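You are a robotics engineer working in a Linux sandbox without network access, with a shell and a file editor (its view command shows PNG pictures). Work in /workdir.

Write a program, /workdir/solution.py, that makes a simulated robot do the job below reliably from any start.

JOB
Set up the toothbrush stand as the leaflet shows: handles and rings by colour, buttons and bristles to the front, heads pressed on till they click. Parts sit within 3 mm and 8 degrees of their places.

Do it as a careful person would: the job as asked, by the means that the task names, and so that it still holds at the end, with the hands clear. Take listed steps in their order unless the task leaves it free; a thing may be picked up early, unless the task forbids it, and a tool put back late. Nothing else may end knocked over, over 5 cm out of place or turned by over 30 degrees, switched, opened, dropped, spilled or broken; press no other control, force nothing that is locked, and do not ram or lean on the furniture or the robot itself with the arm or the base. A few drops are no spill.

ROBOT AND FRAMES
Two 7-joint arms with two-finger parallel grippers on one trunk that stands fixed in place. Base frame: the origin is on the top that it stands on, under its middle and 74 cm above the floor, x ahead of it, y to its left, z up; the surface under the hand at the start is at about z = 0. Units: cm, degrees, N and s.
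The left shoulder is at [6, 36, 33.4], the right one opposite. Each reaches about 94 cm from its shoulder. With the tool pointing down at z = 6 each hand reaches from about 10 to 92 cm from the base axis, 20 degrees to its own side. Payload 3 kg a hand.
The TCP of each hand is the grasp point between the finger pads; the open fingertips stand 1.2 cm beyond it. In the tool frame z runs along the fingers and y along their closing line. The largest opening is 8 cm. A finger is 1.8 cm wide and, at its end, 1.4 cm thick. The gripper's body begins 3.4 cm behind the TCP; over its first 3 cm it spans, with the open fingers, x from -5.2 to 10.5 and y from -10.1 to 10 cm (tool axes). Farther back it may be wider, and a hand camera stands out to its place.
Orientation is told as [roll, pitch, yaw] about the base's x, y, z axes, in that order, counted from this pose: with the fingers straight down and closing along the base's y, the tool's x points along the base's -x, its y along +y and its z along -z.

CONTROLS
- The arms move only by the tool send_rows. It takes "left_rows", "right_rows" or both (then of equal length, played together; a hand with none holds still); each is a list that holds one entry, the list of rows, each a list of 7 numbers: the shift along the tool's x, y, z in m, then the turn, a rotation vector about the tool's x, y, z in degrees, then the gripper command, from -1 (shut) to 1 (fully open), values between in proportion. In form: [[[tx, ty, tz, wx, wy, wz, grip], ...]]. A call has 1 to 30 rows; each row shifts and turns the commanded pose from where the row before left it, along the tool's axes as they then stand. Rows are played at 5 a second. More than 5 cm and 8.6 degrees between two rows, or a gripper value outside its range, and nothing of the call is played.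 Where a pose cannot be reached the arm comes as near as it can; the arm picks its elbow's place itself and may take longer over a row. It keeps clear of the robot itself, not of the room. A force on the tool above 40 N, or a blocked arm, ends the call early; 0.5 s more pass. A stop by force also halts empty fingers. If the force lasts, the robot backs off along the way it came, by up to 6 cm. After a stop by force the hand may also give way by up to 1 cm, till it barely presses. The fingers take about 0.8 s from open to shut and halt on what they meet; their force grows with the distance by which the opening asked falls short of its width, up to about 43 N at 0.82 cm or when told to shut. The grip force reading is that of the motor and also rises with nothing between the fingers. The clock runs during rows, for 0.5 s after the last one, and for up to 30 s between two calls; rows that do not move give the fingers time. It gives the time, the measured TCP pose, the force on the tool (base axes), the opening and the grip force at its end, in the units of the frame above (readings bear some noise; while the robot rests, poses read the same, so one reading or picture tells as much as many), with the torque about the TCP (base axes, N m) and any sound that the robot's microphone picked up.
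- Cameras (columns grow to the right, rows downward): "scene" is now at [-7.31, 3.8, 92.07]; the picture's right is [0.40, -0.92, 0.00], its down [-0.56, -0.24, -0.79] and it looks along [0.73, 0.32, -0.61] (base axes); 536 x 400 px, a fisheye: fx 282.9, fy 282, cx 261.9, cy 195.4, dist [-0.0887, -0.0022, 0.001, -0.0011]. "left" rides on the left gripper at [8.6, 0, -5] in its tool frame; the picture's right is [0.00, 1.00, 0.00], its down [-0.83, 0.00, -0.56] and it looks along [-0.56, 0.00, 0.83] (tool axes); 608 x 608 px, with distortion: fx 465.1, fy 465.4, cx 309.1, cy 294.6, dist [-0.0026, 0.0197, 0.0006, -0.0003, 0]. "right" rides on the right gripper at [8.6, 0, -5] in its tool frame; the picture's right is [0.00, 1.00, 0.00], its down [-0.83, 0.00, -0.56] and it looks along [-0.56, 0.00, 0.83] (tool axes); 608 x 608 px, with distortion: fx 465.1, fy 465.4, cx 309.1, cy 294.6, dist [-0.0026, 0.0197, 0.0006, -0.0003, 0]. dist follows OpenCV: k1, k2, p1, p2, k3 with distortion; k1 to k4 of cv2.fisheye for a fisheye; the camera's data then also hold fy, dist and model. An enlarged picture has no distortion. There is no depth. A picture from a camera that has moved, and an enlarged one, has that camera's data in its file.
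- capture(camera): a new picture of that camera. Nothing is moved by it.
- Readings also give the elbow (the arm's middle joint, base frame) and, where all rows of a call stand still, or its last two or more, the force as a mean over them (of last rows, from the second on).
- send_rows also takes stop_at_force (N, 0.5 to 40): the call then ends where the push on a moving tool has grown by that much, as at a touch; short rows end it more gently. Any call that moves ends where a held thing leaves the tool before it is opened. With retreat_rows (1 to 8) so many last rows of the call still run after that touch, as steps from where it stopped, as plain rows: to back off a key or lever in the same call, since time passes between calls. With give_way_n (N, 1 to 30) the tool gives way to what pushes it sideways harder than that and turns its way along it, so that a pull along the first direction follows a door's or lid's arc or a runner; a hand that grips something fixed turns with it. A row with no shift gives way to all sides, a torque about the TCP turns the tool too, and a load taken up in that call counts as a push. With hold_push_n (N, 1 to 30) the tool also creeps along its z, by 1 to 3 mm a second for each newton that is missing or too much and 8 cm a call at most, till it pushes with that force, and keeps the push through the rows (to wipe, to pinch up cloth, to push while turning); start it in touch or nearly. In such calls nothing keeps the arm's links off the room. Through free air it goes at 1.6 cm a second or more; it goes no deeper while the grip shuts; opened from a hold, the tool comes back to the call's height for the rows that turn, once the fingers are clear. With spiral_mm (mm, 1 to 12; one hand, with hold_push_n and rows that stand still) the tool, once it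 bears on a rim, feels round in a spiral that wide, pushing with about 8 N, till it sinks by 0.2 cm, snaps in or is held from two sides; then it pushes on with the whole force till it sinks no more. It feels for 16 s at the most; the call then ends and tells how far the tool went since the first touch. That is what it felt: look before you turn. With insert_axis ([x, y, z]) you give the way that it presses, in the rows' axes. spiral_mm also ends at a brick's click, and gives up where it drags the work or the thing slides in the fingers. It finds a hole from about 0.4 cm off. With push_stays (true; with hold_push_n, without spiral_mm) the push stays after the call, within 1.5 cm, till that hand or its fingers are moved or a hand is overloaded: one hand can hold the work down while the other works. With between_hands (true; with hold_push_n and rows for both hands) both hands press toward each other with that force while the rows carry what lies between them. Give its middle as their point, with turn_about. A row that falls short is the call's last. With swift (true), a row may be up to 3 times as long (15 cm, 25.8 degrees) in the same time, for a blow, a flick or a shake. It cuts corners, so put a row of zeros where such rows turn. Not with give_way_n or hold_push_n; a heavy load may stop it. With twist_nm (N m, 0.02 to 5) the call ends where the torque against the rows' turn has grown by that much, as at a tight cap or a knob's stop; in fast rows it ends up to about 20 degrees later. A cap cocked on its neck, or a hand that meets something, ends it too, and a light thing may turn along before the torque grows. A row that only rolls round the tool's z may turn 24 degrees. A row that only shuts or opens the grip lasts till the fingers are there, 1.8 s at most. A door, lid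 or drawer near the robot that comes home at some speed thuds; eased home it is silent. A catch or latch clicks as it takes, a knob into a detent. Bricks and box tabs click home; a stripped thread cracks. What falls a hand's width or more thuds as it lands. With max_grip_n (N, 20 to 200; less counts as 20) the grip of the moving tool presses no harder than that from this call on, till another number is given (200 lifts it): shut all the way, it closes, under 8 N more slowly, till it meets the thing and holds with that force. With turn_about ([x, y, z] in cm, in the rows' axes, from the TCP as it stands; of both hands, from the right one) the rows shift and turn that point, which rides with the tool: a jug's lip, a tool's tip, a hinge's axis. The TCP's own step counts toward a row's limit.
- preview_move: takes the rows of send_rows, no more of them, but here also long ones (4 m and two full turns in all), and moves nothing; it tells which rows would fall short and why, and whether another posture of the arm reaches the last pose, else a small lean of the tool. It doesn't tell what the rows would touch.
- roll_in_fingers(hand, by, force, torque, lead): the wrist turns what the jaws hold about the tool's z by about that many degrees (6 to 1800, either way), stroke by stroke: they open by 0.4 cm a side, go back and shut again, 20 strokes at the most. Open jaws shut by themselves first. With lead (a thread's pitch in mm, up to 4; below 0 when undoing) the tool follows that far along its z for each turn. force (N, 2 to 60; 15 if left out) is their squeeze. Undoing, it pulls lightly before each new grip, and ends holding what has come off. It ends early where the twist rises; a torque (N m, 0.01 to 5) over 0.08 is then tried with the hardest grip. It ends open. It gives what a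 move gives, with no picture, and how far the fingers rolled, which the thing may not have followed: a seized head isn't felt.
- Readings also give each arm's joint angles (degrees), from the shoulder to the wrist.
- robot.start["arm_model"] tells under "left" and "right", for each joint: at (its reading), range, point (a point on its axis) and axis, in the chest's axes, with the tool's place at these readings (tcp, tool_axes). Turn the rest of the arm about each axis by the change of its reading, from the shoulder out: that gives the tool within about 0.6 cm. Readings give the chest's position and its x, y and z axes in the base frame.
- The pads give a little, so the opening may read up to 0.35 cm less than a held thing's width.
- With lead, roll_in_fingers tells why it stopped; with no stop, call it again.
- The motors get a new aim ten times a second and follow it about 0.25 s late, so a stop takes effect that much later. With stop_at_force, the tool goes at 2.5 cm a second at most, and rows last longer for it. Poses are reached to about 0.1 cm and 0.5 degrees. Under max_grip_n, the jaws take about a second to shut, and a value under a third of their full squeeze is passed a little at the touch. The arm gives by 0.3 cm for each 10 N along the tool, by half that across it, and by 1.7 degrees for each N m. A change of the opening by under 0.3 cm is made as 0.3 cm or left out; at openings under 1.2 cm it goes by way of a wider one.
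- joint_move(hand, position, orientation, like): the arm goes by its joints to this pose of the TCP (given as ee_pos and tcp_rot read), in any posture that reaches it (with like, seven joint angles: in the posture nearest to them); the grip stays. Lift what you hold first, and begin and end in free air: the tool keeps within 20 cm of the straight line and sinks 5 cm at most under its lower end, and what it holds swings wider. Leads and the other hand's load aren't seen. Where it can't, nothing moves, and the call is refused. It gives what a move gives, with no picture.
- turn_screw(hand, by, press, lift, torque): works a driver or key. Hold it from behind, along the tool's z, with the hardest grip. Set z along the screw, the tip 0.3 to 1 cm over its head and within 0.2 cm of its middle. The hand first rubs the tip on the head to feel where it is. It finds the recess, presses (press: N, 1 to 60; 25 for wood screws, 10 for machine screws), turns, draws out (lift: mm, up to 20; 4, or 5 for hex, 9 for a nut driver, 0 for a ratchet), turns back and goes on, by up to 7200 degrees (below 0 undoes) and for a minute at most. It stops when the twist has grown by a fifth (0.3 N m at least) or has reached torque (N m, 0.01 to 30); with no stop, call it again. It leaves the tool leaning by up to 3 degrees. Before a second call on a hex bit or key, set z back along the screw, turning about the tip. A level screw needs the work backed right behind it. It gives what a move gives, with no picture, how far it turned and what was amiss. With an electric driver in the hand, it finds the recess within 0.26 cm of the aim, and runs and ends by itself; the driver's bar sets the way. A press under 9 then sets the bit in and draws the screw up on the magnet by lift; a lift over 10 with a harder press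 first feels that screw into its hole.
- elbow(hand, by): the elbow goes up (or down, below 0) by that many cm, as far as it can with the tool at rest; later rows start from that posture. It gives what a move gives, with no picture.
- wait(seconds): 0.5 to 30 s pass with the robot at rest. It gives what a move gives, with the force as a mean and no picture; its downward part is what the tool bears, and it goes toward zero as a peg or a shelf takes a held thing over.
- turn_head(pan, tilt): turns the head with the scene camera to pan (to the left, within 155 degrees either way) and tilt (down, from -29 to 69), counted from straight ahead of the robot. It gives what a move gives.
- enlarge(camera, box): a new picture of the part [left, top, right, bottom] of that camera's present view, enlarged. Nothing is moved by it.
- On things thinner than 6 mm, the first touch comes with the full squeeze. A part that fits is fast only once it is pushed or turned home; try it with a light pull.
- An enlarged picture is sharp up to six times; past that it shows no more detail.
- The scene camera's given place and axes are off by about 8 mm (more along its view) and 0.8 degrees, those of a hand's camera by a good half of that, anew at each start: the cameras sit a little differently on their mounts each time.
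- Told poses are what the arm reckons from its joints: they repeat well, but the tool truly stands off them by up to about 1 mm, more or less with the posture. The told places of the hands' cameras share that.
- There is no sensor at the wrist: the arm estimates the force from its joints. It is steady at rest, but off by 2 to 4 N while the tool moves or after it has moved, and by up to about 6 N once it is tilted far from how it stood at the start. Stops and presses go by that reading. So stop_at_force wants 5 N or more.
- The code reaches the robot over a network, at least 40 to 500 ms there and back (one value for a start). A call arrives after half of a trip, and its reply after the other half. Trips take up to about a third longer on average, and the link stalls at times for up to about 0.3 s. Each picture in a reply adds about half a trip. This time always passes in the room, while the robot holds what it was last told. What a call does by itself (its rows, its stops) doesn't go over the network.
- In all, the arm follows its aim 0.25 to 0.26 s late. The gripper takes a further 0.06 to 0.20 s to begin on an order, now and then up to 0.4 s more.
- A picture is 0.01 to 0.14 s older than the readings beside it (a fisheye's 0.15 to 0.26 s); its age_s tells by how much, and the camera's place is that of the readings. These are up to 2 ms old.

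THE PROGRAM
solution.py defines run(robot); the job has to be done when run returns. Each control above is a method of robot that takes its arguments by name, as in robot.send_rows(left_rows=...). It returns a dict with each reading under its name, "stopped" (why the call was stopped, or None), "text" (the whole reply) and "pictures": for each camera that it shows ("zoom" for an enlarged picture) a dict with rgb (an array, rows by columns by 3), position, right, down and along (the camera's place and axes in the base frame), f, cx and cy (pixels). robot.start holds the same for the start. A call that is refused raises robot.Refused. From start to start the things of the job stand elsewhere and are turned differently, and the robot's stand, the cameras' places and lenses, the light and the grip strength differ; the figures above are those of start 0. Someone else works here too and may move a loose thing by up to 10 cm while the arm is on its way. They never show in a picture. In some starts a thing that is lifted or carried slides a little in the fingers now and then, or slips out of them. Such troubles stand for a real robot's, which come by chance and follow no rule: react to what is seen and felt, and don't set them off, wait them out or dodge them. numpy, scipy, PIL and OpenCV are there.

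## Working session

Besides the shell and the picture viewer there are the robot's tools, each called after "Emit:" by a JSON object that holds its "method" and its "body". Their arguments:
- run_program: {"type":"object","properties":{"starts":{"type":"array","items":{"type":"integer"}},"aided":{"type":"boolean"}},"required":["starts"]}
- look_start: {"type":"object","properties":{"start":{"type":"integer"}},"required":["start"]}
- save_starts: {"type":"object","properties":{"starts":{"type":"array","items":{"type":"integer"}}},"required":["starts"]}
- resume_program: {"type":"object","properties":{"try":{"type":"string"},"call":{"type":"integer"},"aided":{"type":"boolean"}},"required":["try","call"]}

Start 0 reads:
clock: 0.0
left_ee_pos: [53.17, 17.46, 29.36]
left_tcp_rot: [0.0, 0.0, 0.0]
left_force: [-0.1, 0.0, 0.0]
left_moment: [0.01, -0.01, 0.0]
left_grip_width: 7.99
left_grasp_force: 0.0
left_joint angles: [15.4, -4.4, 6.0, 129.7, 0.5, 54.7, 21.1]
left_elbow: [11.3, 33.61, 65.49]
right_ee_pos: [53.16, -22.68, 24.97]
right_tcp_rot: [0.0, 0.0, 0.1]
right_force: [-0.1, 0.0, -0.1]
right_moment: [0.0, 0.0, 0.0]
right_grip_width: 7.99
right_grasp_force: 0.0
right_joint angles: [10.2, -3.6, 5.6, 136.0, 0.4, 47.6, 15.4]
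right_elbow: [12.0, -34.09, 65.5]
chest position: [0.01, 0.0, 33.38]
chest axes: [[1.0, 0.0004, 0.0], [-0.0004, 1.0, 0.0], [0.0, 0.0, 1.0]]
head pan, tilt: [23.6, 37.5]
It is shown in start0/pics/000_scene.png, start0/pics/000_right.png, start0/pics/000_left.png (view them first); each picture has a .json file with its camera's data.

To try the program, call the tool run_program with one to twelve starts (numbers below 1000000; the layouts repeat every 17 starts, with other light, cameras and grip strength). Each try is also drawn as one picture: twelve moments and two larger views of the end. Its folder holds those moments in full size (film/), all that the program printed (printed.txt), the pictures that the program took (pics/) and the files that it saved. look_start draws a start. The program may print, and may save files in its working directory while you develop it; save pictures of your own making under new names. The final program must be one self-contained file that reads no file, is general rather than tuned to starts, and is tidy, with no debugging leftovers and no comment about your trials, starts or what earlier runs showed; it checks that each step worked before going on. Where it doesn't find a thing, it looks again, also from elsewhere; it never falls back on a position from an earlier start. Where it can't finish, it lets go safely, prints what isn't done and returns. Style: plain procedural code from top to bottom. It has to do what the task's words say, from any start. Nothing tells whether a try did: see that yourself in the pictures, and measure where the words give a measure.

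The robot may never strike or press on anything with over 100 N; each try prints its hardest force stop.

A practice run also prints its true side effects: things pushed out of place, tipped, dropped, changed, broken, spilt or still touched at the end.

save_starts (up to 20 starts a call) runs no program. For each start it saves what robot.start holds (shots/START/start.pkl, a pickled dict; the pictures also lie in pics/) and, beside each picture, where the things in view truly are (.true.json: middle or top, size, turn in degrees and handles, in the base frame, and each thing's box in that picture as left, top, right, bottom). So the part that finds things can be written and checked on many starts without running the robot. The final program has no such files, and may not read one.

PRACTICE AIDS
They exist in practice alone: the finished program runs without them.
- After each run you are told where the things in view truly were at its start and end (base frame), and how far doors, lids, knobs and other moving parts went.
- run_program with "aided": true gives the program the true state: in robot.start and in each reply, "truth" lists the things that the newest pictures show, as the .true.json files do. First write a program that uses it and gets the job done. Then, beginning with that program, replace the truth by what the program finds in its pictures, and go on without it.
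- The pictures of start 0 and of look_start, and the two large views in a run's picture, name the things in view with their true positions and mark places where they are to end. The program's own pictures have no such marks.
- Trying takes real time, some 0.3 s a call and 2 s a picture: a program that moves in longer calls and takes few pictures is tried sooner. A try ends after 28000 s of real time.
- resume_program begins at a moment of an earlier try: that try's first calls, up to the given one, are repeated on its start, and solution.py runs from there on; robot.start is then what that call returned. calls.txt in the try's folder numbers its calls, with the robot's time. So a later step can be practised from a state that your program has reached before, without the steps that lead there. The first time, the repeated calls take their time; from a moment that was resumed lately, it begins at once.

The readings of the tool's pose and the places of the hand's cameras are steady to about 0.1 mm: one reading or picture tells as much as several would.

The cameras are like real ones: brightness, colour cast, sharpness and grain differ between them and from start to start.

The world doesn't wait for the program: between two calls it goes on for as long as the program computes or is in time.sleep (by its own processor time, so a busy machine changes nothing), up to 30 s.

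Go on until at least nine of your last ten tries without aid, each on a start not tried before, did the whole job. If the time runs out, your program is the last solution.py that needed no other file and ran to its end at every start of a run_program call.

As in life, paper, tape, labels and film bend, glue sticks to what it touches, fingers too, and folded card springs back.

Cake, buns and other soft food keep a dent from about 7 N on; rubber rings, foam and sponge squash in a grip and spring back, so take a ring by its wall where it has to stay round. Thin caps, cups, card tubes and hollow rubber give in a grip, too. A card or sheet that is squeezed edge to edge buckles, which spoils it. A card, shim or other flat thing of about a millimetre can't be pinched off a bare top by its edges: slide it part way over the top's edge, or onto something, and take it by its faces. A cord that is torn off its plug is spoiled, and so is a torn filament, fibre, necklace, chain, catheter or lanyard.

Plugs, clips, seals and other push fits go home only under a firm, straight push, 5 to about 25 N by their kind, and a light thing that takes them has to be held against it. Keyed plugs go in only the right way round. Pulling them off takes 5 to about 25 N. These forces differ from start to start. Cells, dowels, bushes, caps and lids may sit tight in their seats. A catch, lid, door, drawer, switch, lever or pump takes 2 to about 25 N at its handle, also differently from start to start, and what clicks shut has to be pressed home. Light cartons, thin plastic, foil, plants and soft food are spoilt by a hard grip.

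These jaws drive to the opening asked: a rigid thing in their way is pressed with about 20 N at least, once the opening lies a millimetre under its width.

```bash
cd /workdir; ls -laR . | head -50; cat start0/pics/*.json; nproc; free -g; python3 -c "import cv2, scipy, numpy; print(cv2.__version__, scipy.__version__, numpy.__version__)"
```

```text
.:
total 16
drwxr-xr-x  4 agent agent 4096 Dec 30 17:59 .
drwxr-xr-x 22 root  root  4096 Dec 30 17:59 ..
drwxr-xr-x  2 agent agent 4096 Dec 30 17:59 pics
drwxr-xr-x  3 agent agent 4096 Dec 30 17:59 start0

./pics:
total 8
drwxr-xr-x 2 agent agent 4096 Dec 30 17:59 .
drwxr-xr-x 4 agent agent 4096 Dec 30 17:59 ..

./start0:
total 12
drwxr-xr-x 3 agent agent 4096 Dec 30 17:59 .
drwxr-xr-x 4 agent agent 4096 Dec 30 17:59 ..
drwxr-xr-x 2 agent agent 4096 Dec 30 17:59 pics

./start0/pics:
total 1228
drwxr-xr-x 2 agent agent   4096 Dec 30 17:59 .
drwxr-xr-x 3 agent agent   4096 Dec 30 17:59 ..
-rw-r--r-- 1 agent agent    269 Jan  1  1970 000_left.json
-rw-r--r-- 1 agent agent 534069 Jan  1  1970 000_left.png
-rw-r--r-- 1 agent agent    274 Jan  1  1970 000_right.json
-rw-r--r-- 1 agent agent 399983 Jan  1  1970 000_right.png
-rw-r--r-- 1 agent agent    270 Jan  1  1970 000_scene.json
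-rw-r--r-- 1 agent agent 295798 Jan  1  1970 000_scene.png
{"position": [44.54, 17.46, 34.46], "right": [-0.001, 1.0, -0.0008], "down": [0.8271, 0.0012, 0.5621], "along": [0.5621, -0.0, -0.8271], "f": 465.1, "cx": 309.1, "cy": 294.6, "fy": 465.4, "dist": [-0.0026, 0.0197, 0.0006, -0.0003, 0], "model": "radial", "age_s": 0.041}{"position": [44.55, -22.62, 29.92], "right": [-0.0018, 1.0, -0.0016], "down": [0.8266, 0.0024, 0.5628], "along": [0.5628, -0.0004, -0.8266], "f": 465.1, "cx": 309.1, "cy": 294.6, "fy": 465.4, "dist": [-0.0026, 0.0197, 0.0006, -0.0003, 0], "model": "radial", "age_s": 0.051}{"position": [-7.31, 3.8, 92.07], "right": [0.4013, -0.9159, 0.0], "down": [-0.5575, -0.2443, -0.7934], "along": [0.7267, 0.3184, -0.6087], "f": 282.9, "cx": 261.9, "cy": 195.4, "fy": 282.0, "dist": [-0.0887, -0.0022, 0.001, -0.0011], "model": "fisheye", "age_s": 0.214}2
               total        used        free      shared  buff/cache   available
Mem:               3           0           3           0           0           3
Swap:              0           0           0
4.12.0 1.16.1 2.3.5
```

View /workdir/start0/pics/000_scene.png

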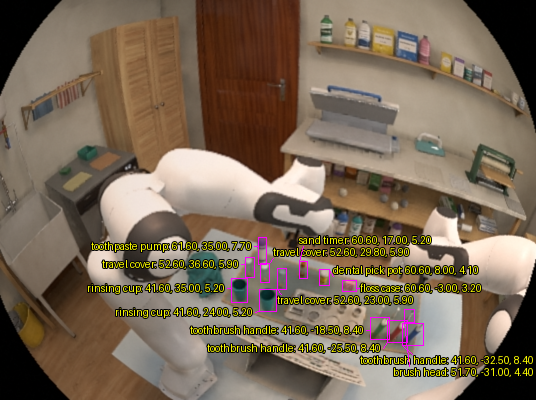

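View /workdir/start0/pics/000_right.png

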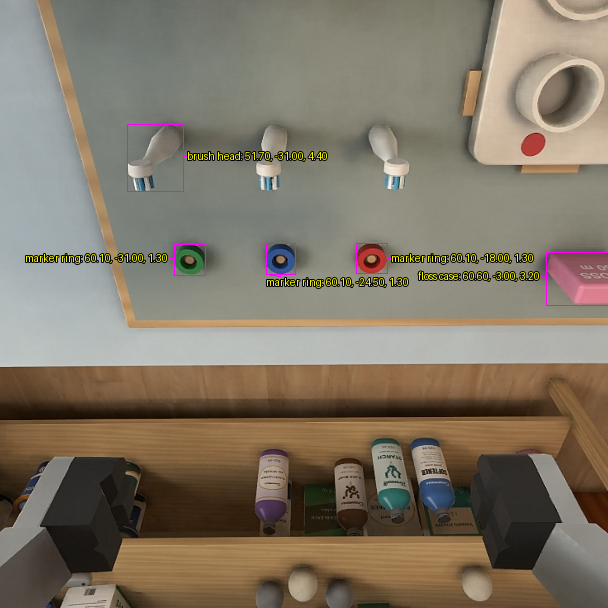

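View /workdir/start0/pics/000_left.png

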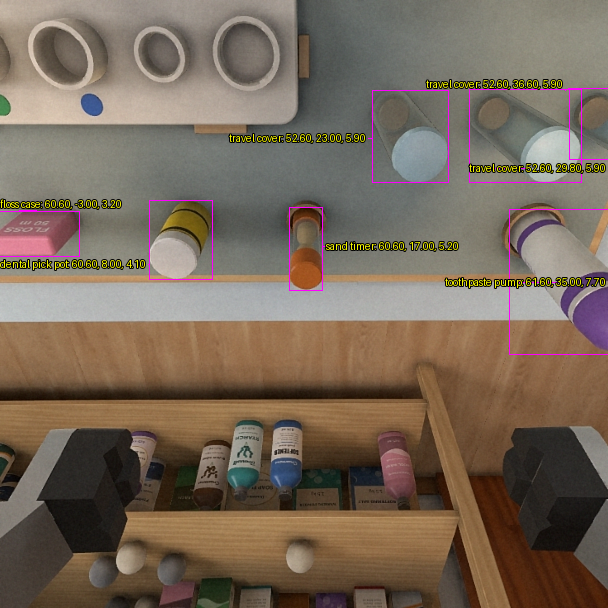

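Emit:
{"method": "save_starts", "body": {"starts": [0,1,2,3,4,5,6,7,8,9,10,11,12,13,14,15,16]}}

```text
shots/0: start.pkl, pics/000_scene.true.json, pics/000_right.true.json, pics/000_left.true.json
shots/1: start.pkl, pics/000_scene.true.json, pics/000_right.true.json, pics/000_left.true.json
shots/2: start.pkl, pics/000_scene.true.json, pics/000_right.true.json, pics/000_left.true.json
shots/3: start.pkl, pics/000_scene.true.json, pics/000_right.true.json, pics/000_left.true.json
shots/4: start.pkl, pics/000_scene.true.json, pics/000_right.true.json, pics/000_left.true.json
shots/5: start.pkl, pics/000_scene.true.json, pics/000_right.true.json, pics/000_left.true.json
shots/6: start.pkl, pics/000_scene.true.json, pics/000_right.true.json, pics/000_left.true.json
shots/7: start.pkl, pics/000_scene.true.json, pics/000_right.true.json, pics/000_left.true.json
shots/8: start.pkl, pics/000_scene.true.json, pics/000_right.true.json, pics/000_left.true.json
shots/9: start.pkl, pics/000_scene.true.json, pics/000_right.true.json, pics/000_left.true.json
shots/10: start.pkl, pics/000_scene.true.json, pics/000_right.true.json, pics/000_left.true.json
shots/11: start.pkl, pics/000_scene.true.json, pics/000_right.true.json, pics/000_left.true.json
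shots/12: start.pkl, pics/000_scene.true.json, pics/000_right.true.json, pics/000_left.true.json
shots/13: start.pkl, pics/000_scene.true.json, pics/000_right.true.json, pics/000_left.true.json
shots/14: start.pkl, pics/000_scene.true.json, pics/000_right.true.json, pics/000_left.true.json
shots/15: start.pkl, pics/000_scene.true.json, pics/000_right.true.json, pics/000_left.true.json
shots/16: start.pkl, pics/000_scene.true.json, pics/000_right.true.json, pics/000_left.true.json
```

Emit:
{"method": "look_start", "body": {"start": 1}}

```text
clock: 0.0
left_ee_pos: [51.38, 19.08, 28.64]
left_tcp_rot: [0.0, 0.0, 0.1]
left_force: [-0.3, 0.0, 0.5]
left_moment: [0.02, -0.05, 0.04]
left_grip_width: 8.0
left_grasp_force: 0.1
left_joint angles: [14.1, -7.7, 6.3, 134.5, 1.1, 53.1, 19.7]
left_elbow: [9.59, 34.2, 65.81]
right_ee_pos: [51.47, -29.04, 29.18]
right_tcp_rot: [0.0, 0.1, 0.0]
right_force: [-0.1, 0.1, 0.1]
right_moment: [-0.04, 0.0, 0.0]
right_grip_width: 8.0
right_grasp_force: 0.1
right_joint angles: [4.1, -12.2, 4.5, 138.6, 1.2, 53.7, 7.8]
right_elbow: [7.3, -35.3, 66.0]
chest position: [0.0, -0.0, 33.42]
chest axes: [[1.0, 0.0004, 0.0], [-0.0004, 1.0, 0.0], [0.0, 0.0, 1.0]]
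head pan, tilt: [-12.2, 56.7]
pictures: runs/002_start1/pics/000_scene.png, runs/002_start1/pics/000_right.png, runs/002_start1/pics/000_left.png
```

```bash
cd /workdir; ls shots/0 shots/0/pics; for c in scene left right; do echo $c; cat shots/0/pics/000_$c.true.json; echo; done; python3 -c "
import pickle
d=pickle.load(open('shots/0/start.pkl','rb'))
for k,v in d.items():
    if k=='pictures':
        for c,p in v.items(): print(c,{a:(b if a!='rgb' else b.shape) for a,b in p.items()})
    else: print(k,':',v)
"
```

```text
shots/0:
pics
start.pkl

shots/0/pics:
000_left.json
000_left.png
000_left.true.json
000_right.json
000_right.png
000_right.true.json
000_scene.json
000_scene.png
000_scene.true.json
scene
{"time_s": 0.0, "things": [{"name": "toothbrush handle", "centre": [41.6, -25.5, 8.4], "size": [2.7, 2.7, 15.0], "yaw": 90.0, "tilt": 0, "foot_top_z": [0.9, 15.9], "box": [387, 320, 407, 342]}, {"name": "marker ring", "centre": [60.1, -18.0, 1.3], "size": [2.0, 2.0, 0.8], "yaw": 90.0, "tilt": 0, "foot_top_z": [0.9, 1.7]}, {"name": "travel cover", "centre": [52.6, 23.0, 5.9], "size": [2.9, 2.9, 10.0], "yaw": 90.0, "tilt": 0, "foot_top_z": [0.9, 10.9], "box": [277, 268, 286, 289]}, {"name": "toothbrush handle", "centre": [41.6, -18.5, 8.4], "size": [2.7, 2.7, 15.0], "yaw": 90.0, "tilt": 0, "foot_top_z": [0.9, 15.9], "box": [370, 317, 389, 339]}, {"name": "marker ring", "centre": [60.1, -31.0, 1.3], "size": [2.0, 2.0, 0.8], "yaw": 90.0, "tilt": 0, "foot_top_z": [0.9, 1.7]}, {"name": "travel cover", "centre": [52.6, 29.8, 5.9], "size": [2.9, 2.9, 10.0], "yaw": 90.0, "tilt": 0, "foot_top_z": [0.9, 10.9], "box": [260, 263, 269, 282]}, {"name": "toothbrush handle", "centre": [41.6, -32.5, 8.4], "size": [2.7, 2.7, 15.0], "yaw": 90.0, "tilt": 0, "foot_top_z": [0.9, 15.9],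 "box": [402, 323, 423, 345]}, {"name": "marker ring", "centre": [60.1, -24.5, 1.3], "size": [2.0, 2.0, 0.8], "yaw": 90.0, "tilt": 0, "foot_top_z": [0.9, 1.7]}, {"name": "travel cover", "centre": [52.6, 36.6, 5.9], "size": [2.9, 2.9, 10.0], "yaw": 90.0, "tilt": 0, "foot_top_z": [0.9, 10.9], "box": [245, 257, 254, 277]}, {"name": "rinsing cup", "centre": [41.6, 24.0, 5.2], "size": [5.7, 5.6, 8.5], "yaw": 90.0, "tilt": 0, "foot_top_z": [0.9, 9.4], "box": [259, 289, 276, 311]}, {"name": "rinsing cup", "centre": [41.6, 35.0, 5.2], "size": [5.7, 5.6, 8.5], "yaw": 90.0, "tilt": 0, "foot_top_z": [0.9, 9.4], "box": [231, 278, 247, 302]}, {"name": "toothpaste pump", "centre": [61.6, 35.0, 7.7], "size": [3.6, 3.6, 13.6], "yaw": 90.0, "tilt": 0, "foot_top_z": [0.9, 14.5], "box": [258, 237, 266, 264]}, {"name": "sand timer", "centre": [60.6, 17.0, 5.2], "size": [2.1, 2.1, 8.6], "yaw": 90.0, "tilt": 0, "foot_top_z": [0.9, 9.5], "box": [299, 261, 307, 278]}, {"name": "dental pick pot", "centre": [60.6, 8.0, 4.1], "size": [3.2, 3.2, 6.4], "yaw": 90.0, "tilt": 0, "foot_top_z": [0.9, 7.3], "box": [319, 269, 329, 285]}, {"name": "floss case", "centre": [60.6, -3.0, 3.2], "size": [4.2, 1.6, 4.6], "yaw": 90.0, "tilt": 0, "foot_top_z": [0.9, 5.5], "box": [342, 280, 356, 291]}, {"name": "brush head", "centre": [51.7, -31.0, 4.4], "size": [1.4, 1.6, 6.9], "yaw": 90.0, "tilt": 0, "foot_top_z": [0.9, 7.8], "box": [404, 309, 414, 322]}]}
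left
{"time_s": 0.0, "things": [{"name": "toothbrush handle", "centre": [41.6, -25.5, 8.4], "size": [2.7, 2.7, 15.0], "yaw": 90.0, "tilt": 0, "foot_top_z": [0.9, 15.9]}, {"name": "marker ring", "centre": [60.1, -18.0, 1.3], "size": [2.0, 2.0, 0.8], "yaw": 90.0, "tilt": 0, "foot_top_z": [0.9, 1.7]}, {"name": "travel cover", "centre": [52.6, 23.0, 5.9], "size": [2.9, 2.9, 10.0], "yaw": 90.0, "tilt": 0, "foot_top_z": [0.9, 10.9], "box": [372, 90, 448, 182]}, {"name": "toothbrush handle", "centre": [41.6, -18.5, 8.4], "size": [2.7, 2.7, 15.0], "yaw": 90.0, "tilt": 0, "foot_top_z": [0.9, 15.9]}, {"name": "marker ring", "centre": [60.1, -31.0, 1.3], "size": [2.0, 2.0, 0.8], "yaw": 90.0, "tilt": 0, "foot_top_z": [0.9, 1.7]}, {"name": "travel cover", "centre": [52.6, 29.8, 5.9], "size": [2.9, 2.9, 10.0], "yaw": 90.0, "tilt": 0, "foot_top_z": [0.9, 10.9], "box": [469, 89, 581, 182]}, {"name": "toothbrush handle", "centre": [41.6, -32.5, 8.4], "size": [2.7, 2.7, 15.0], "yaw": 90.0, "tilt": 0, "foot_top_z": [0.9, 15.9]}, {"name": "marker ring", "centre": [60.1, -24.5, 1.3], "size": [2.0, 2.0, 0.8], "yaw": 90.0, "tilt": 0, "foot_top_z": [0.9, 1.7]}, {"name": "travel cover", "centre": [52.6, 36.6, 5.9], "size": [2.9, 2.9, 10.0], "yaw": 90.0, "tilt": 0, "foot_top_z": [0.9, 10.9], "box": [569, 88, 624, 159]}, {"name": "rinsing cup", "centre": [41.6, 24.0, 5.2], "size": [5.7, 5.6, 8.5], "yaw": 90.0, "tilt": 0, "foot_top_z": [0.9, 9.4]}, {"name": "rinsing cup", "centre": [41.6, 35.0, 5.2], "size": [5.7, 5.6, 8.5], "yaw": 90.0, "tilt": 0, "foot_top_z": [0.9, 9.4]}, {"name": "toothpaste pump", "centre": [61.6, 35.0, 7.7], "size": [3.6, 3.6, 13.6], "yaw": 90.0, "tilt": 0, "foot_top_z": [0.9, 14.5], "box": [509, 209, 624, 354]}, {"name": "sand timer", "centre": [60.6, 17.0, 5.2], "size": [2.1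, 2.1, 8.6], "yaw": 90.0, "tilt": 0, "foot_top_z": [0.9, 9.5], "box": [289, 207, 322, 290]}, {"name": "dental pick pot", "centre": [60.6, 8.0, 4.1], "size": [3.2, 3.2, 6.4], "yaw": 90.0, "tilt": 0, "foot_top_z": [0.9, 7.3], "box": [149, 200, 212, 279]}, {"name": "floss case", "centre": [60.6, -3.0, 3.2], "size": [4.2, 1.6, 4.6], "yaw": 90.0, "tilt": 0, "foot_top_z": [0.9, 5.5], "box": [-6, 211, 79, 256]}, {"name": "brush head", "centre": [51.7, -31.0, 4.4], "size": [1.4, 1.6, 6.9], "yaw": 90.0, "tilt": 0, "foot_top_z": [0.9, 7.8]}]}
right
{"time_s": 0.0, "things": [{"name": "toothbrush handle", "centre": [41.6, -25.5, 8.4], "size": [2.7, 2.7, 15.0], "yaw": 90.0, "tilt": 0, "foot_top_z": [0.9, 15.9]}, {"name": "marker ring", "centre": [60.1, -18.0, 1.3], "size": [2.0, 2.0, 0.8], "yaw": 90.0, "tilt": 0, "foot_top_z": [0.9, 1.7], "box": [356, 243, 387, 273]}, {"name": "travel cover", "centre": [52.6, 23.0, 5.9], "size": [2.9, 2.9, 10.0], "yaw": 90.0, "tilt": 0, "foot_top_z": [0.9, 10.9]}, {"name": "toothbrush handle", "centre": [41.6, -18.5, 8.4], "size": [2.7, 2.7, 15.0], "yaw": 90.0, "tilt": 0, "foot_top_z": [0.9, 15.9]}, {"name": "marker ring", "centre": [60.1, -31.0, 1.3], "size": [2.0, 2.0, 0.8], "yaw": 90.0, "tilt": 0, "foot_top_z": [0.9, 1.7], "box": [174, 244, 205, 275]}, {"name": "travel cover", "centre": [52.6, 29.8, 5.9], "size": [2.9, 2.9, 10.0], "yaw": 90.0, "tilt": 0, "foot_top_z": [0.9, 10.9]}, {"name": "toothbrush handle", "centre": [41.6, -32.5, 8.4], "size": [2.7, 2.7, 15.0], "yaw": 90.0, "tilt": 0, "foot_top_z": [0.9, 15.9]}, {"name": "marker ring", "centre": [60.1, -24.5, 1.3], "size": [2.0, 2.0, 0.8], "yaw": 90.0, "tilt": 0, "foot_top_z": [0.9, 1.7], "box": [266, 243, 295, 274]}, {"name": "travel cover", "centre": [52.6, 36.6, 5.9], "size": [2.9, 2.9, 10.0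], "yaw": 90.0, "tilt": 0, "foot_top_z": [0.9, 10.9]}, {"name": "rinsing cup", "centre": [41.6, 24.0, 5.2], "size": [5.7, 5.6, 8.5], "yaw": 90.0, "tilt": 0, "foot_top_z": [0.9, 9.4]}, {"name": "rinsing cup", "centre": [41.6, 35.0, 5.2], "size": [5.7, 5.6, 8.5], "yaw": 90.0, "tilt": 0, "foot_top_z": [0.9, 9.4]}, {"name": "toothpaste pump", "centre": [61.6, 35.0, 7.7], "size": [3.6, 3.6, 13.6], "yaw": 90.0, "tilt": 0, "foot_top_z": [0.9, 14.5]}, {"name": "sand timer", "centre": [60.6, 17.0, 5.2], "size": [2.1, 2.1, 8.6], "yaw": 90.0, "tilt": 0, "foot_top_z": [0.9, 9.5]}, {"name": "dental pick pot", "centre": [60.6, 8.0, 4.1], "size": [3.2, 3.2, 6.4], "yaw": 90.0, "tilt": 0, "foot_top_z": [0.9, 7.3]}, {"name": "floss case", "centre": [60.6, -3.0, 3.2], "size": [4.2, 1.6, 4.6], "yaw": 90.0, "tilt": 0, "foot_top_z": [0.9, 5.5], "box": [546, 252, 624, 305]}, {"name": "brush head", "centre": [51.7, -31.0, 4.4], "size": [1.4, 1.6, 6.9], "yaw": 90.0, "tilt": 0, "foot_top_z": [0.9, 7.8], "box": [127, 124, 183, 191]}]}
stopped : None
text : clock: 0.0
left_ee_pos: [53.17, 17.46, 29.36]
left_tcp_rot: [0.0, 0.0, 0.0]
left_force: [-0.1, 0.0, 0.0]
left_moment: [0.01, -0.01, 0.0]
left_grip_width: 7.99
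left_grasp_force: 0.0
left_joint angles: [15.4, -4.4, 6.0, 129.7, 0.5, 54.7, 21.1]
left_elbow: [11.3, 33.61, 65.49]
right_ee_pos: [53.16, -22.68, 24.97]
right_tcp_rot: [0.0, 0.0, 0.1]
right_force: [-0.1, 0.0, -0.1]
right_moment: [0.0, 0.0, 0.0]
right_grip_width: 7.99
right_grasp_force: 0.0
right_joint angles: [10.2, -3.6, 5.6, 136.0, 0.4, 47.6, 15.4]
right_elbow: [12.0, -34.09, 65.5]
chest position: [0.01, 0.0, 33.38]
chest axes: [[1.0, 0.0004, 0.0], [-0.0004, 1.0, 0.0], [0.0, 0.0, 1.0]]
head pan, tilt: [23.6, 37.5]
clock : 0.0
left_ee_pos : [53.17, 17.46, 29.36]
left_tcp_rot : [0.0, 0.0, 0.0]
left_force : [-0.1, 0.0, 0.0]
left_moment : [0.01, -0.01, 0.0]
left_grip_width : 7.99
left_grasp_force : 0.0
left_joint angles : [15.4, -4.4, 6.0, 129.7, 0.5, 54.7, 21.1]
left_elbow : [11.3, 33.61, 65.49]
right_ee_pos : [53.16, -22.68, 24.97]
right_tcp_rot : [0.0, 0.0, 0.1]
right_force : [-0.1, 0.0, -0.1]
right_moment : [0.0, 0.0, 0.0]
right_grip_width : 7.99
right_grasp_force : 0.0
right_joint angles : [10.2, -3.6, 5.6, 136.0, 0.4, 47.6, 15.4]
right_elbow : [12.0, -34.09, 65.5]
chest position : [0.01, 0.0, 33.38]
chest axes : [[1.0, 0.0004, 0.0], [-0.0004, 1.0, 0.0], [0.0, 0.0, 1.0]]
head pan, tilt : [23.6, 37.5]
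scene {'position': array([-7.31,  3.8 , 92.07]), 'right': array([ 0.4013, -0.9159,  0.    ]), 'down': array([-0.5575, -0.2443, -0.7934]), 'along': array([ 0.7267,  0.3184, -0.6087]), 'f': 282.9, 'cx': 261.9, 'cy': 195.4, 'fy': 282.0, 'dist': array([-0.0887, -0.0022,  0.001 , -0.0011]), 'model': 'fisheye', 'age_s': 0.214, 'rgb': (400, 536, 3)}
right {'position': array([ 44.55, -22.62,  29.92]), 'right': array([-0.0018,  1.    , -0.0016]), 'down': array([0.8266, 0.0024, 0.5628]), 'along': array([ 5.628e-01, -4.000e-04, -8.266e-01]), 'f': 465.1, 'cx': 309.1, 'cy': 294.6, 'fy': 465.4, 'dist': array([-0.0026,  0.0197,  0.0006, -0.0003,  0.    ]), 'model': 'radial', 'age_s': 0.051, 'rgb': (608, 608, 3)}
left {'position': array([44.54, 17.46, 34.46]), 'right': array([-1.e-03,  1.e+00, -8.e-04]), 'down': array([0.8271, 0.0012, 0.5621]), 'along': array([ 0.5621, -0.    , -0.8271]), 'f': 465.1, 'cx': 309.1, 'cy': 294.6, 'fy': 465.4, 'dist': array([-0.0026,  0.0197,  0.0006, -0.0003,  0.    ]), 'model': 'radial', 'age_s': 0.041, 'rgb': (608, 608, 3)}
arm_model : {'left': {'at': [15.43, -4.37, 5.98, 129.68, 0.54, 54.69, 21.07], 'range': [[-164.0, 164.0], [-99.0, 99.0], [-164.0, 164.0], [6.0, 174.0], [-164.0, 164.0], [-33.0, 179.0], [-209.0, 119.0]], 'point': [[6.0, 36.0, 0.0], [6.0, 36.0, 0.0], [3.68, 36.64, 31.51], [11.34, 33.64, 32.14], [44.99, 20.58, 16.66], [44.99, 20.58, 16.66], [53.2, 17.42, 5.95]], 'axis': [[0.0, 0.0, -1.0], [0.2661, 0.964, 0.0], [0.0735, -0.0203, -0.9971], [0.3648, 0.9311, 0.0079], [-0.7612, 0.2933, 0.5783], [0.3597, 0.9331, 0.0003], [0.0003, -0.0004, 1.0]], 'slides': [False, False, False, False, False, False, False], 'tcp': [53.2, 17.43, -4.05], 'tool_axes': [[-1.0, 0.0002, 0.0003], [0.0002, 1.0, 0.0004], [-0.0003, 0.0004, -1.0]]}, 'right': {'at': [10.15, -3.6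, 5.6, 135.98, 0.44, 47.57, 15.41], 'range': [[-164.0, 164.0], [-99.0, 99.0], [-164.0, 164.0], [6.0, 174.0], [-164.0, 164.0], [-33.0, 179.0], [-209.0, 119.0]], 'point': [[6.0, -36.0, 0.0], [6.0, -36.0, 0.0], [4.05, -36.35, 31.54], [11.97, -34.11, 32.06], [44.65, -25.03, 12.26], [44.65, -25.03, 12.26], [53.14, -22.69, 1.56]], 'axis': [[0.0, 0.0, 1.0], [-0.1763, 0.9843, 0.0], [-0.0617, -0.0111, 0.998], [-0.2713, 0.9625, -0.0061], [0.7119, 0.1964, -0.6743], [-0.2663, 0.9639, -0.0004], [0.0007, -0.0002, -1.0]], 'slides': [False, False, False, False, False, False, False], 'tcp': [53.15, -22.69, -8.44], 'tool_axes': [[-1.0, -0.0006, -0.0007], [-0.0006, 1.0, -0.0002], [0.0007, -0.0002, -1.0]]}}
```

View /workdir/runs/002_start1/pics/000_scene.png

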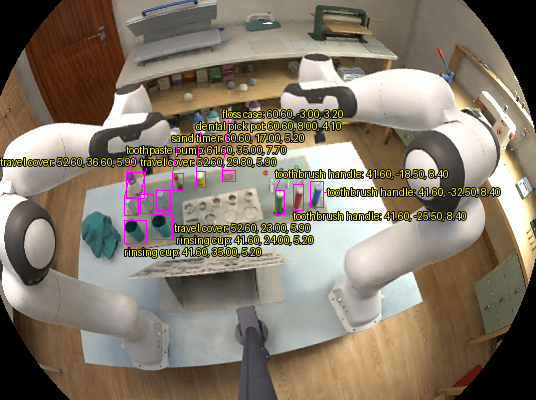

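View /workdir/shots/1/pics/000_scene.png

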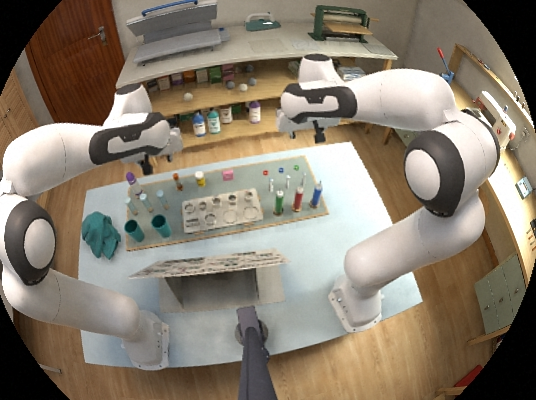

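```bash
cd /workdir; mkdir -p dev view; cat > dev/mont.py <<'E'
import sys
from PIL import Image
def mont(files,out,cols,scale=1):
    ims=[Image.open(f).convert('RGB') for f in files]
    ims=[i.resize((int(i.width*scale),int(i.height*scale)),Image.LANCZOS) for i in ims]
    w=max(i.width for i in ims);h=max(i.height for i in ims)
    rows=(len(ims)+cols-1)//cols
    M=Image.new('RGB',(w*cols,h*rows))
    for k,i in enumerate(ims): M.paste(i,((k%cols)*w,(k//cols)*h))
    M.save(out)
if __name__=='__main__':
    mont(sys.argv[4:],sys.argv[1],int(sys.argv[2]),float(sys.argv[3]))
E
python3 dev/mont.py view/a.png 3 1 shots/{2,3,4,5,6,7,8,9,10}/pics/000_scene.png
python3 - <<'E'
import json,pickle
for s in range(17):
    d=pickle.load(open(f'shots/{s}/start.pkl','rb'))
    T={}
    for c in ['scene','left','right']:
        for t in json.load(open(f'shots/{s}/pics/000_{c}.true.json'))['things']:
            T[(t['name'],tuple(t['centre']))]=t
    print(s,d['left_ee_pos'],d['right_ee_pos'],d['head pan, tilt'],d['pictures']['scene']['position'],d['chest position'])
    print('   ',[(k[0][:9],k[1],t['yaw']) for k,t in sorted(T.items())])
E
```

```text
0 [53.17, 17.46, 29.36] [53.16, -22.68, 24.97] [23.6, 37.5] [-7.31  3.8  92.07] [0.01, 0.0, 33.38]
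    [('brush hea', (51.7, -31.0, 4.4), 90.0), ('dental pi', (60.6, 8.0, 4.1), 90.0), ('floss cas', (60.6, -3.0, 3.2), 90.0), ('marker ri', (60.1, -31.0, 1.3), 90.0), ('marker ri', (60.1, -24.5, 1.3), 90.0), ('marker ri', (60.1, -18.0, 1.3), 90.0), ('rinsing c', (41.6, 24.0, 5.2), 90.0), ('rinsing c', (41.6, 35.0, 5.2), 90.0), ('sand time', (60.6, 17.0, 5.2), 90.0), ('toothbrus', (41.6, -32.5, 8.4), 90.0), ('toothbrus', (41.6, -25.5, 8.4), 90.0), ('toothbrus', (41.6, -18.5, 8.4), 90.0), ('toothpast', (61.6, 35.0, 7.7), 90.0), ('travel co', (52.6, 23.0, 5.9), 90.0), ('travel co', (52.6, 29.8, 5.9), 90.0), ('travel co', (52.6, 36.6, 5.9), 90.0)]
1 [51.38, 19.08, 28.64] [51.47, -29.04, 29.18] [-12.2, 56.7] [-8.57 -1.61 89.17] [0.0, -0.0, 33.42]
    [('brush hea', (51.7, -31.0, 4.4), 90.0), ('dental pi', (60.6, 8.0, 4.1), 90.0), ('floss cas', (60.6, -3.0, 3.2), 90.0), ('marker ri', (60.1, -31.0, 1.3), 90.0), ('marker ri', (60.1, -24.5, 1.3), 90.0), ('marker ri', (60.1, -18.0, 1.3), 90.0), ('rinsing c', (41.6, 24.0, 5.2), 90.0), ('rinsing c', (41.6, 35.0, 5.2), 90.0), ('sand time', (60.6, 17.0, 5.2), 90.0), ('toothbrus', (41.6, -32.5, 8.4), 90.0), ('toothbrus', (41.6, -25.5, 8.4), 90.0), ('toothbrus', (41.6, -18.5, 8.4), 90.0), ('toothpast', (61.6, 35.0, 7.7), 90.0), ('travel co', (52.6, 23.0, 5.9), 90.0), ('travel co', (52.6, 29.8, 5.9), 90.0), ('travel co', (52.6, 36.6, 5.9), 90.0)]
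2 [54.3, 16.19, 28.76] [56.21, -23.44, 35.26] [4.6, 40.9] [-6.8   0.74 91.51] [-0.02, -0.01, 33.41]
    [('brush hea', (51.7, -31.0, 4.4), 90.0), ('dental pi', (60.6, 8.0, 4.1), 90.0), ('floss cas', (60.6, -3.0, 3.2), 90.0), ('marker ri', (60.1, -31.0, 1.3), 90.0), ('marker ri', (60.1, -24.5, 1.3), 90.0), ('marker ri', (60.1, -18.0, 1.3), 90.0), ('rinsing c', (41.6, 24.0, 5.2), 90.0), ('rinsing c', (41.6, 35.0, 5.2), 90.0), ('sand time', (60.6, 17.0, 5.2), 90.0), ('toothbrus', (41.6, -32.5, 8.4), 90.0), ('toothbrus', (41.6, -25.5, 8.4), 90.0), ('toothbrus', (41.6, -18.5, 8.4), 90.0), ('toothpast', (61.6, 35.0, 7.7), 90.0), ('travel co', (52.6, 23.0, 5.9), 90.0), ('travel co', (52.6, 29.8, 5.9), 90.0), ('travel co', (52.6, 36.6, 5.9), 90.0)]
3 [58.75, 20.46, 31.4] [55.79, -29.65, 26.66] [9.1, 60.1] [-8.92  1.13 88.74] [0.02, -0.02, 33.43]
    [('brush hea', (51.7, -31.0, 4.4), 90.0), ('dental pi', (60.6, 8.0, 4.1), 90.0), ('floss cas', (60.6, -3.0, 3.2), 90.0), ('marker ri', (60.1, -31.0, 1.3), 90.0), ('marker ri', (60.1, -24.5, 1.3), 90.0), ('marker ri', (60.1, -18.0, 1.3), 90.0), ('rinsing c', (41.6, 24.0, 5.2), 90.0), ('rinsing c', (41.6, 35.0, 5.2), 90.0), ('sand time', (60.6, 17.0, 5.2), 90.0), ('toothbrus', (41.6, -32.5, 8.4), 90.0), ('toothbrus', (41.6, -25.5, 8.4), 90.0), ('toothbrus', (41.6, -18.5, 8.4), 90.0), ('toothpast', (61.6, 35.0, 7.7), 90.0), ('travel co', (52.6, 23.0, 5.9), 90.0), ('travel co', (52.6, 29.8, 5.9), 90.0), ('travel co', (52.6, 36.6, 5.9), 90.0)]
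4 [59.6, 23.68, 27.62] [56.6, -34.97, 27.05] [-25.7, 68.8] [-10.62  -2.59  87.74] [-0.01, 0.0, 33.39]
    [('brush hea', (51.7, -31.0, 4.4), 90.0), ('dental pi', (60.6, 8.0, 4.1), 90.0), ('floss cas', (60.6, -3.0, 3.2), 90.0), ('marker ri', (60.1, -31.0, 1.3), 90.0), ('marker ri', (60.1, -24.5, 1.3), 90.0), ('marker ri', (60.1, -18.0, 1.3), 90.0), ('rinsing c', (41.6, 24.0, 5.2), 90.0), ('rinsing c', (41.6, 35.0, 5.2), 90.0), ('sand time', (60.6, 17.0, 5.2), 90.0), ('toothbrus', (41.6, -32.5, 8.4), 90.0), ('toothbrus', (41.6, -25.5, 8.4), 90.0), ('toothbrus', (41.6, -18.5, 8.4), 90.0), ('toothpast', (61.6, 35.0, 7.7), 90.0), ('travel co', (52.6, 23.0, 5.9), 90.0), ('travel co', (52.6, 29.8, 5.9), 90.0), ('travel co', (52.6, 36.6, 5.9), 90.0)]
5 [58.12, 14.21, 30.82] [60.64, -30.38, 34.04] [11.4, 56.5] [-8.52  1.51 89.2 ] [-0.0, -0.02, 33.41]
    [('brush hea', (51.7, -31.0, 4.4), 90.0), ('dental pi', (60.6, 8.0, 4.1), 90.0), ('floss cas', (60.6, -3.0, 3.2), 90.0), ('marker ri', (60.1, -31.0, 1.3), 90.0), ('marker ri', (60.1, -24.5, 1.3), 90.0), ('marker ri', (60.1, -18.0, 1.3), 90.0), ('rinsing c', (41.6, 24.0, 5.2), 90.0), ('rinsing c', (41.6, 35.0, 5.2), 90.0), ('sand time', (60.6, 17.0, 5.2), 90.0), ('toothbrus', (41.6, -32.5, 8.4), 90.0), ('toothbrus', (41.6, -25.5, 8.4), 90.0), ('toothbrus', (41.6, -18.5, 8.4), 90.0), ('toothpast', (61.6, 35.0, 7.7), 90.0), ('travel co', (52.6, 23.0, 5.9), 90.0), ('travel co', (52.6, 29.8, 5.9), 90.0), ('travel co', (52.6, 36.6, 5.9), 90.0)]
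6 [64.15, 19.85, 24.99] [58.96, -34.98, 28.56] [-14.3, 68.8] [-10.22  -1.48  87.74] [-0.01, -0.01, 33.39]
    [('brush hea', (51.7, -31.0, 4.4), 90.0), ('dental pi', (60.6, 8.0, 4.1), 90.0), ('floss cas', (60.6, -3.0, 3.2), 90.0), ('marker ri', (60.1, -31.0, 1.3), 90.0), ('marker ri', (60.1, -24.5, 1.3), 90.0), ('marker ri', (60.1, -18.0, 1.3), 90.0), ('rinsing c', (41.6, 24.0, 5.2), 90.0), ('rinsing c', (41.6, 35.0, 5.2), 90.0), ('sand time', (60.6, 17.0, 5.2), 90.0), ('toothbrus', (41.6, -32.5, 8.4), 90.0), ('toothbrus', (41.6, -25.5, 8.4), 90.0), ('toothbrus', (41.6, -18.5, 8.4), 90.0), ('toothpast', (61.6, 35.0, 7.7), 90.0), ('travel co', (52.6, 23.0, 5.9), 90.0), ('travel co', (52.6, 29.8, 5.9), 90.0), ('travel co', (52.6, 36.6, 5.9), 90.0)]
7 [56.39, 3.33, 32.11] [51.81, -45.5, 31.61] [-25.3, 64.4] [-10.04  -2.82  88.21] [-0.02, -0.01, 33.41]
    [('brush hea', (51.7, -41.0, 4.4), 90.0), ('dental pi', (60.6, -2.0, 4.1), 90.0), ('floss cas', (60.6, -13.0, 3.2), 90.0), ('marker ri', (60.1, -41.0, 1.3), 90.0), ('marker ri', (60.1, -34.5, 1.3), 90.0), ('marker ri', (60.1, -28.0, 1.3), 90.0), ('rinsing c', (41.6, 14.0, 5.2), 90.0), ('rinsing c', (41.6, 25.0, 5.2), 90.0), ('sand time', (60.6, 7.0, 5.2), 90.0), ('toothbrus', (41.6, -42.5, 8.4), 90.0), ('toothbrus', (41.6, -35.5, 8.4), 90.0), ('toothbrus', (41.6, -28.5, 8.4), 90.0), ('toothpast', (61.6, 25.0, 7.7), 90.0), ('travel co', (52.6, 13.0, 5.9), 90.0), ('travel co', (52.6, 19.8, 5.9), 90.0), ('travel co', (52.6, 26.6, 5.9), 90.0)]
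8 [60.86, 14.87, 34.62] [58.57, -38.1, 29.41] [14.3, 37.9] [-6.83  2.34 92.  ] [-0.01, -0.0, 33.41]
    [('brush hea', (51.7, -31.0, 4.4), 90.0), ('dental pi', (60.6, 8.0, 4.1), 90.0), ('floss cas', (60.6, -3.0, 3.2), 90.0), ('marker ri', (60.1, -31.0, 1.3), 90.0), ('marker ri', (60.1, -24.5, 1.3), 90.0), ('marker ri', (60.1, -18.0, 1.3), 90.0), ('rinsing c', (41.6, 24.0, 5.2), 90.0), ('rinsing c', (41.6, 35.0, 5.2), 90.0), ('sand time', (60.6, 17.0, 5.2), 90.0), ('toothbrus', (41.6, -32.5, 8.4), 90.0), ('toothbrus', (41.6, -25.5, 8.4), 90.0), ('toothbrus', (41.6, -18.5, 8.4), 90.0), ('toothpast', (61.6, 35.0, 7.7), 90.0), ('travel co', (52.6, 23.0, 5.9), 90.0), ('travel co', (52.6, 29.8, 5.9), 90.0), ('travel co', (52.6, 36.6, 5.9), 90.0)]
9 [61.95, 25.05, 32.51] [52.98, -34.27, 32.95] [16.4, 61.8] [-9.33  1.96 88.52] [0.01, 0.0, 33.41]
    [('brush hea', (51.7, -31.0, 4.4), 90.0), ('dental pi', (60.6, 8.0, 4.1), 90.0), ('floss cas', (60.6, -3.0, 3.2), 90.0), ('marker ri', (60.1, -31.0, 1.3), 90.0), ('marker ri', (60.1, -24.5, 1.3), 90.0), ('marker ri', (60.1, -18.0, 1.3), 90.0), ('rinsing c', (41.6, 24.0, 5.2), 90.0), ('rinsing c', (41.6, 35.0, 5.2), 90.0), ('sand time', (60.6, 17.0, 5.2), 90.0), ('toothbrus', (41.6, -32.5, 8.4), 90.0), ('toothbrus', (41.6, -25.5, 8.4), 90.0), ('toothbrus', (41.6, -18.5, 8.4), 90.0), ('toothpast', (61.6, 35.0, 7.7), 90.0), ('travel co', (52.6, 23.0, 5.9), 90.0), ('travel co', (52.6, 29.8, 5.9), 90.0), ('travel co', (52.6, 36.6, 5.9), 90.0)]
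10 [46.1, 31.81, 29.93] [55.88, -10.79, 28.99] [20.2, 67.4] [-10.13   2.16  87.68] [0.0, -0.01, 33.39]
    [('brush hea', (51.7, -21.0, 4.4), 90.0), ('dental pi', (60.6, 18.0, 4.1), 90.0), ('floss cas', (60.6, 7.0, 3.2), 90.0), ('marker ri', (60.1, -21.0, 1.3), 90.0), ('marker ri', (60.1, -14.5, 1.3), 90.0), ('marker ri', (60.1, -8.0, 1.3), 90.0), ('rinsing c', (41.6, 34.0, 5.2), 90.0), ('rinsing c', (41.6, 45.0, 5.2), 90.0), ('sand time', (60.6, 27.0, 5.2), 90.0), ('toothbrus', (41.6, -22.5, 8.4), 90.0), ('toothbrus', (41.6, -15.5, 8.4), 90.0), ('toothbrus', (41.6, -8.5, 8.4), 90.0), ('toothpast', (61.6, 45.0, 7.7), 90.0), ('travel co', (52.6, 33.0, 5.9), 90.0), ('travel co', (52.6, 39.8, 5.9), 90.0), ('travel co', (52.6, 46.6, 5.9), 90.0)]
11 [63.08, 20.03, 30.44] [57.61, -25.89, 33.33] [9.2, 55.6] [-8.36  1.23 89.33] [0.02, -0.0, 33.41]
    [('brush hea', (51.7, -31.0, 4.4), 90.0), ('dental pi', (60.6, 8.0, 4.1), 90.0), ('floss cas', (60.6, -3.0, 3.2), 90.0), ('marker ri', (60.1, -31.0, 1.3), 90.0), ('marker ri', (60.1, -24.5, 1.3), 90.0), ('marker ri', (60.1, -18.0, 1.3), 90.0), ('rinsing c', (41.6, 24.0, 5.2), 90.0), ('rinsing c', (41.6, 35.0, 5.2), 90.0), ('sand time', (60.6, 17.0, 5.2), 90.0), ('toothbrus', (41.6, -32.5, 8.4), 90.0), ('toothbrus', (41.6, -25.5, 8.4), 90.0), ('toothbrus', (41.6, -18.5, 8.4), 90.0), ('toothpast', (61.6, 35.0, 7.7), 90.0), ('travel co', (52.6, 23.0, 5.9), 90.0), ('travel co', (52.6, 29.8, 5.9), 90.0), ('travel co', (52.6, 36.6, 5.9), 90.0)]
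12 [62.58, 17.45, 31.94] [46.89, -21.59, 30.99] [-20.4, 49.9] [-8.15 -2.93 90.12] [-0.01, -0.01, 33.4]
    [('brush hea', (51.7, -31.0, 4.4), 90.0), ('dental pi', (60.6, 8.0, 4.1), 90.0), ('floss cas', (60.6, -3.0, 3.2), 90.0), ('marker ri', (60.1, -31.0, 1.3), 90.0), ('marker ri', (60.1, -24.5, 1.3), 90.0), ('marker ri', (60.1, -18.0, 1.3), 90.0), ('rinsing c', (41.6, 24.0, 5.2), 90.0), ('rinsing c', (41.6, 35.0, 5.2), 90.0), ('sand time', (60.6, 17.0, 5.2), 90.0), ('toothbrus', (41.6, -32.5, 8.4), 90.0), ('toothbrus', (41.6, -25.5, 8.4), 90.0), ('toothbrus', (41.6, -18.5, 8.4), 90.0), ('toothpast', (61.6, 35.0, 7.7), 90.0), ('travel co', (52.6, 23.0, 5.9), 90.0), ('travel co', (52.6, 29.8, 5.9), 90.0), ('travel co', (52.6, 36.6, 5.9), 90.0)]
13 [63.13, 24.65, 35.84] [59.36, -32.11, 32.06] [18.4, 39.4] [-7.13  2.95 91.76] [-0.0, -0.01, 33.41]
    [('brush hea', (51.7, -31.0, 4.4), 90.0), ('dental pi', (60.6, 8.0, 4.1), 90.0), ('floss cas', (60.6, -3.0, 3.2), 90.0), ('marker ri', (60.1, -31.0, 1.3), 90.0), ('marker ri', (60.1, -24.5, 1.3), 90.0), ('marker ri', (60.1, -18.0, 1.3), 90.0), ('rinsing c', (41.6, 24.0, 5.2), 90.0), ('rinsing c', (41.6, 35.0, 5.2), 90.0), ('sand time', (60.6, 17.0, 5.2), 90.0), ('toothbrus', (41.6, -32.5, 8.4), 90.0), ('toothbrus', (41.6, -25.5, 8.4), 90.0), ('toothbrus', (41.6, -18.5, 8.4), 90.0), ('toothpast', (61.6, 35.0, 7.7), 90.0), ('travel co', (52.6, 23.0, 5.9), 90.0), ('travel co', (52.6, 29.8, 5.9), 90.0), ('travel co', (52.6, 36.6, 5.9), 90.0)]
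14 [57.94, 23.14, 32.48] [51.14, -33.34, 26.8] [23.5, 63.8] [-9.87  2.66 88.28] [-0.0, 0.0, 33.41]Traceback (most recent call last):
  File "<stdin>", line 9, in <module>
KeyError: 'yaw'
```

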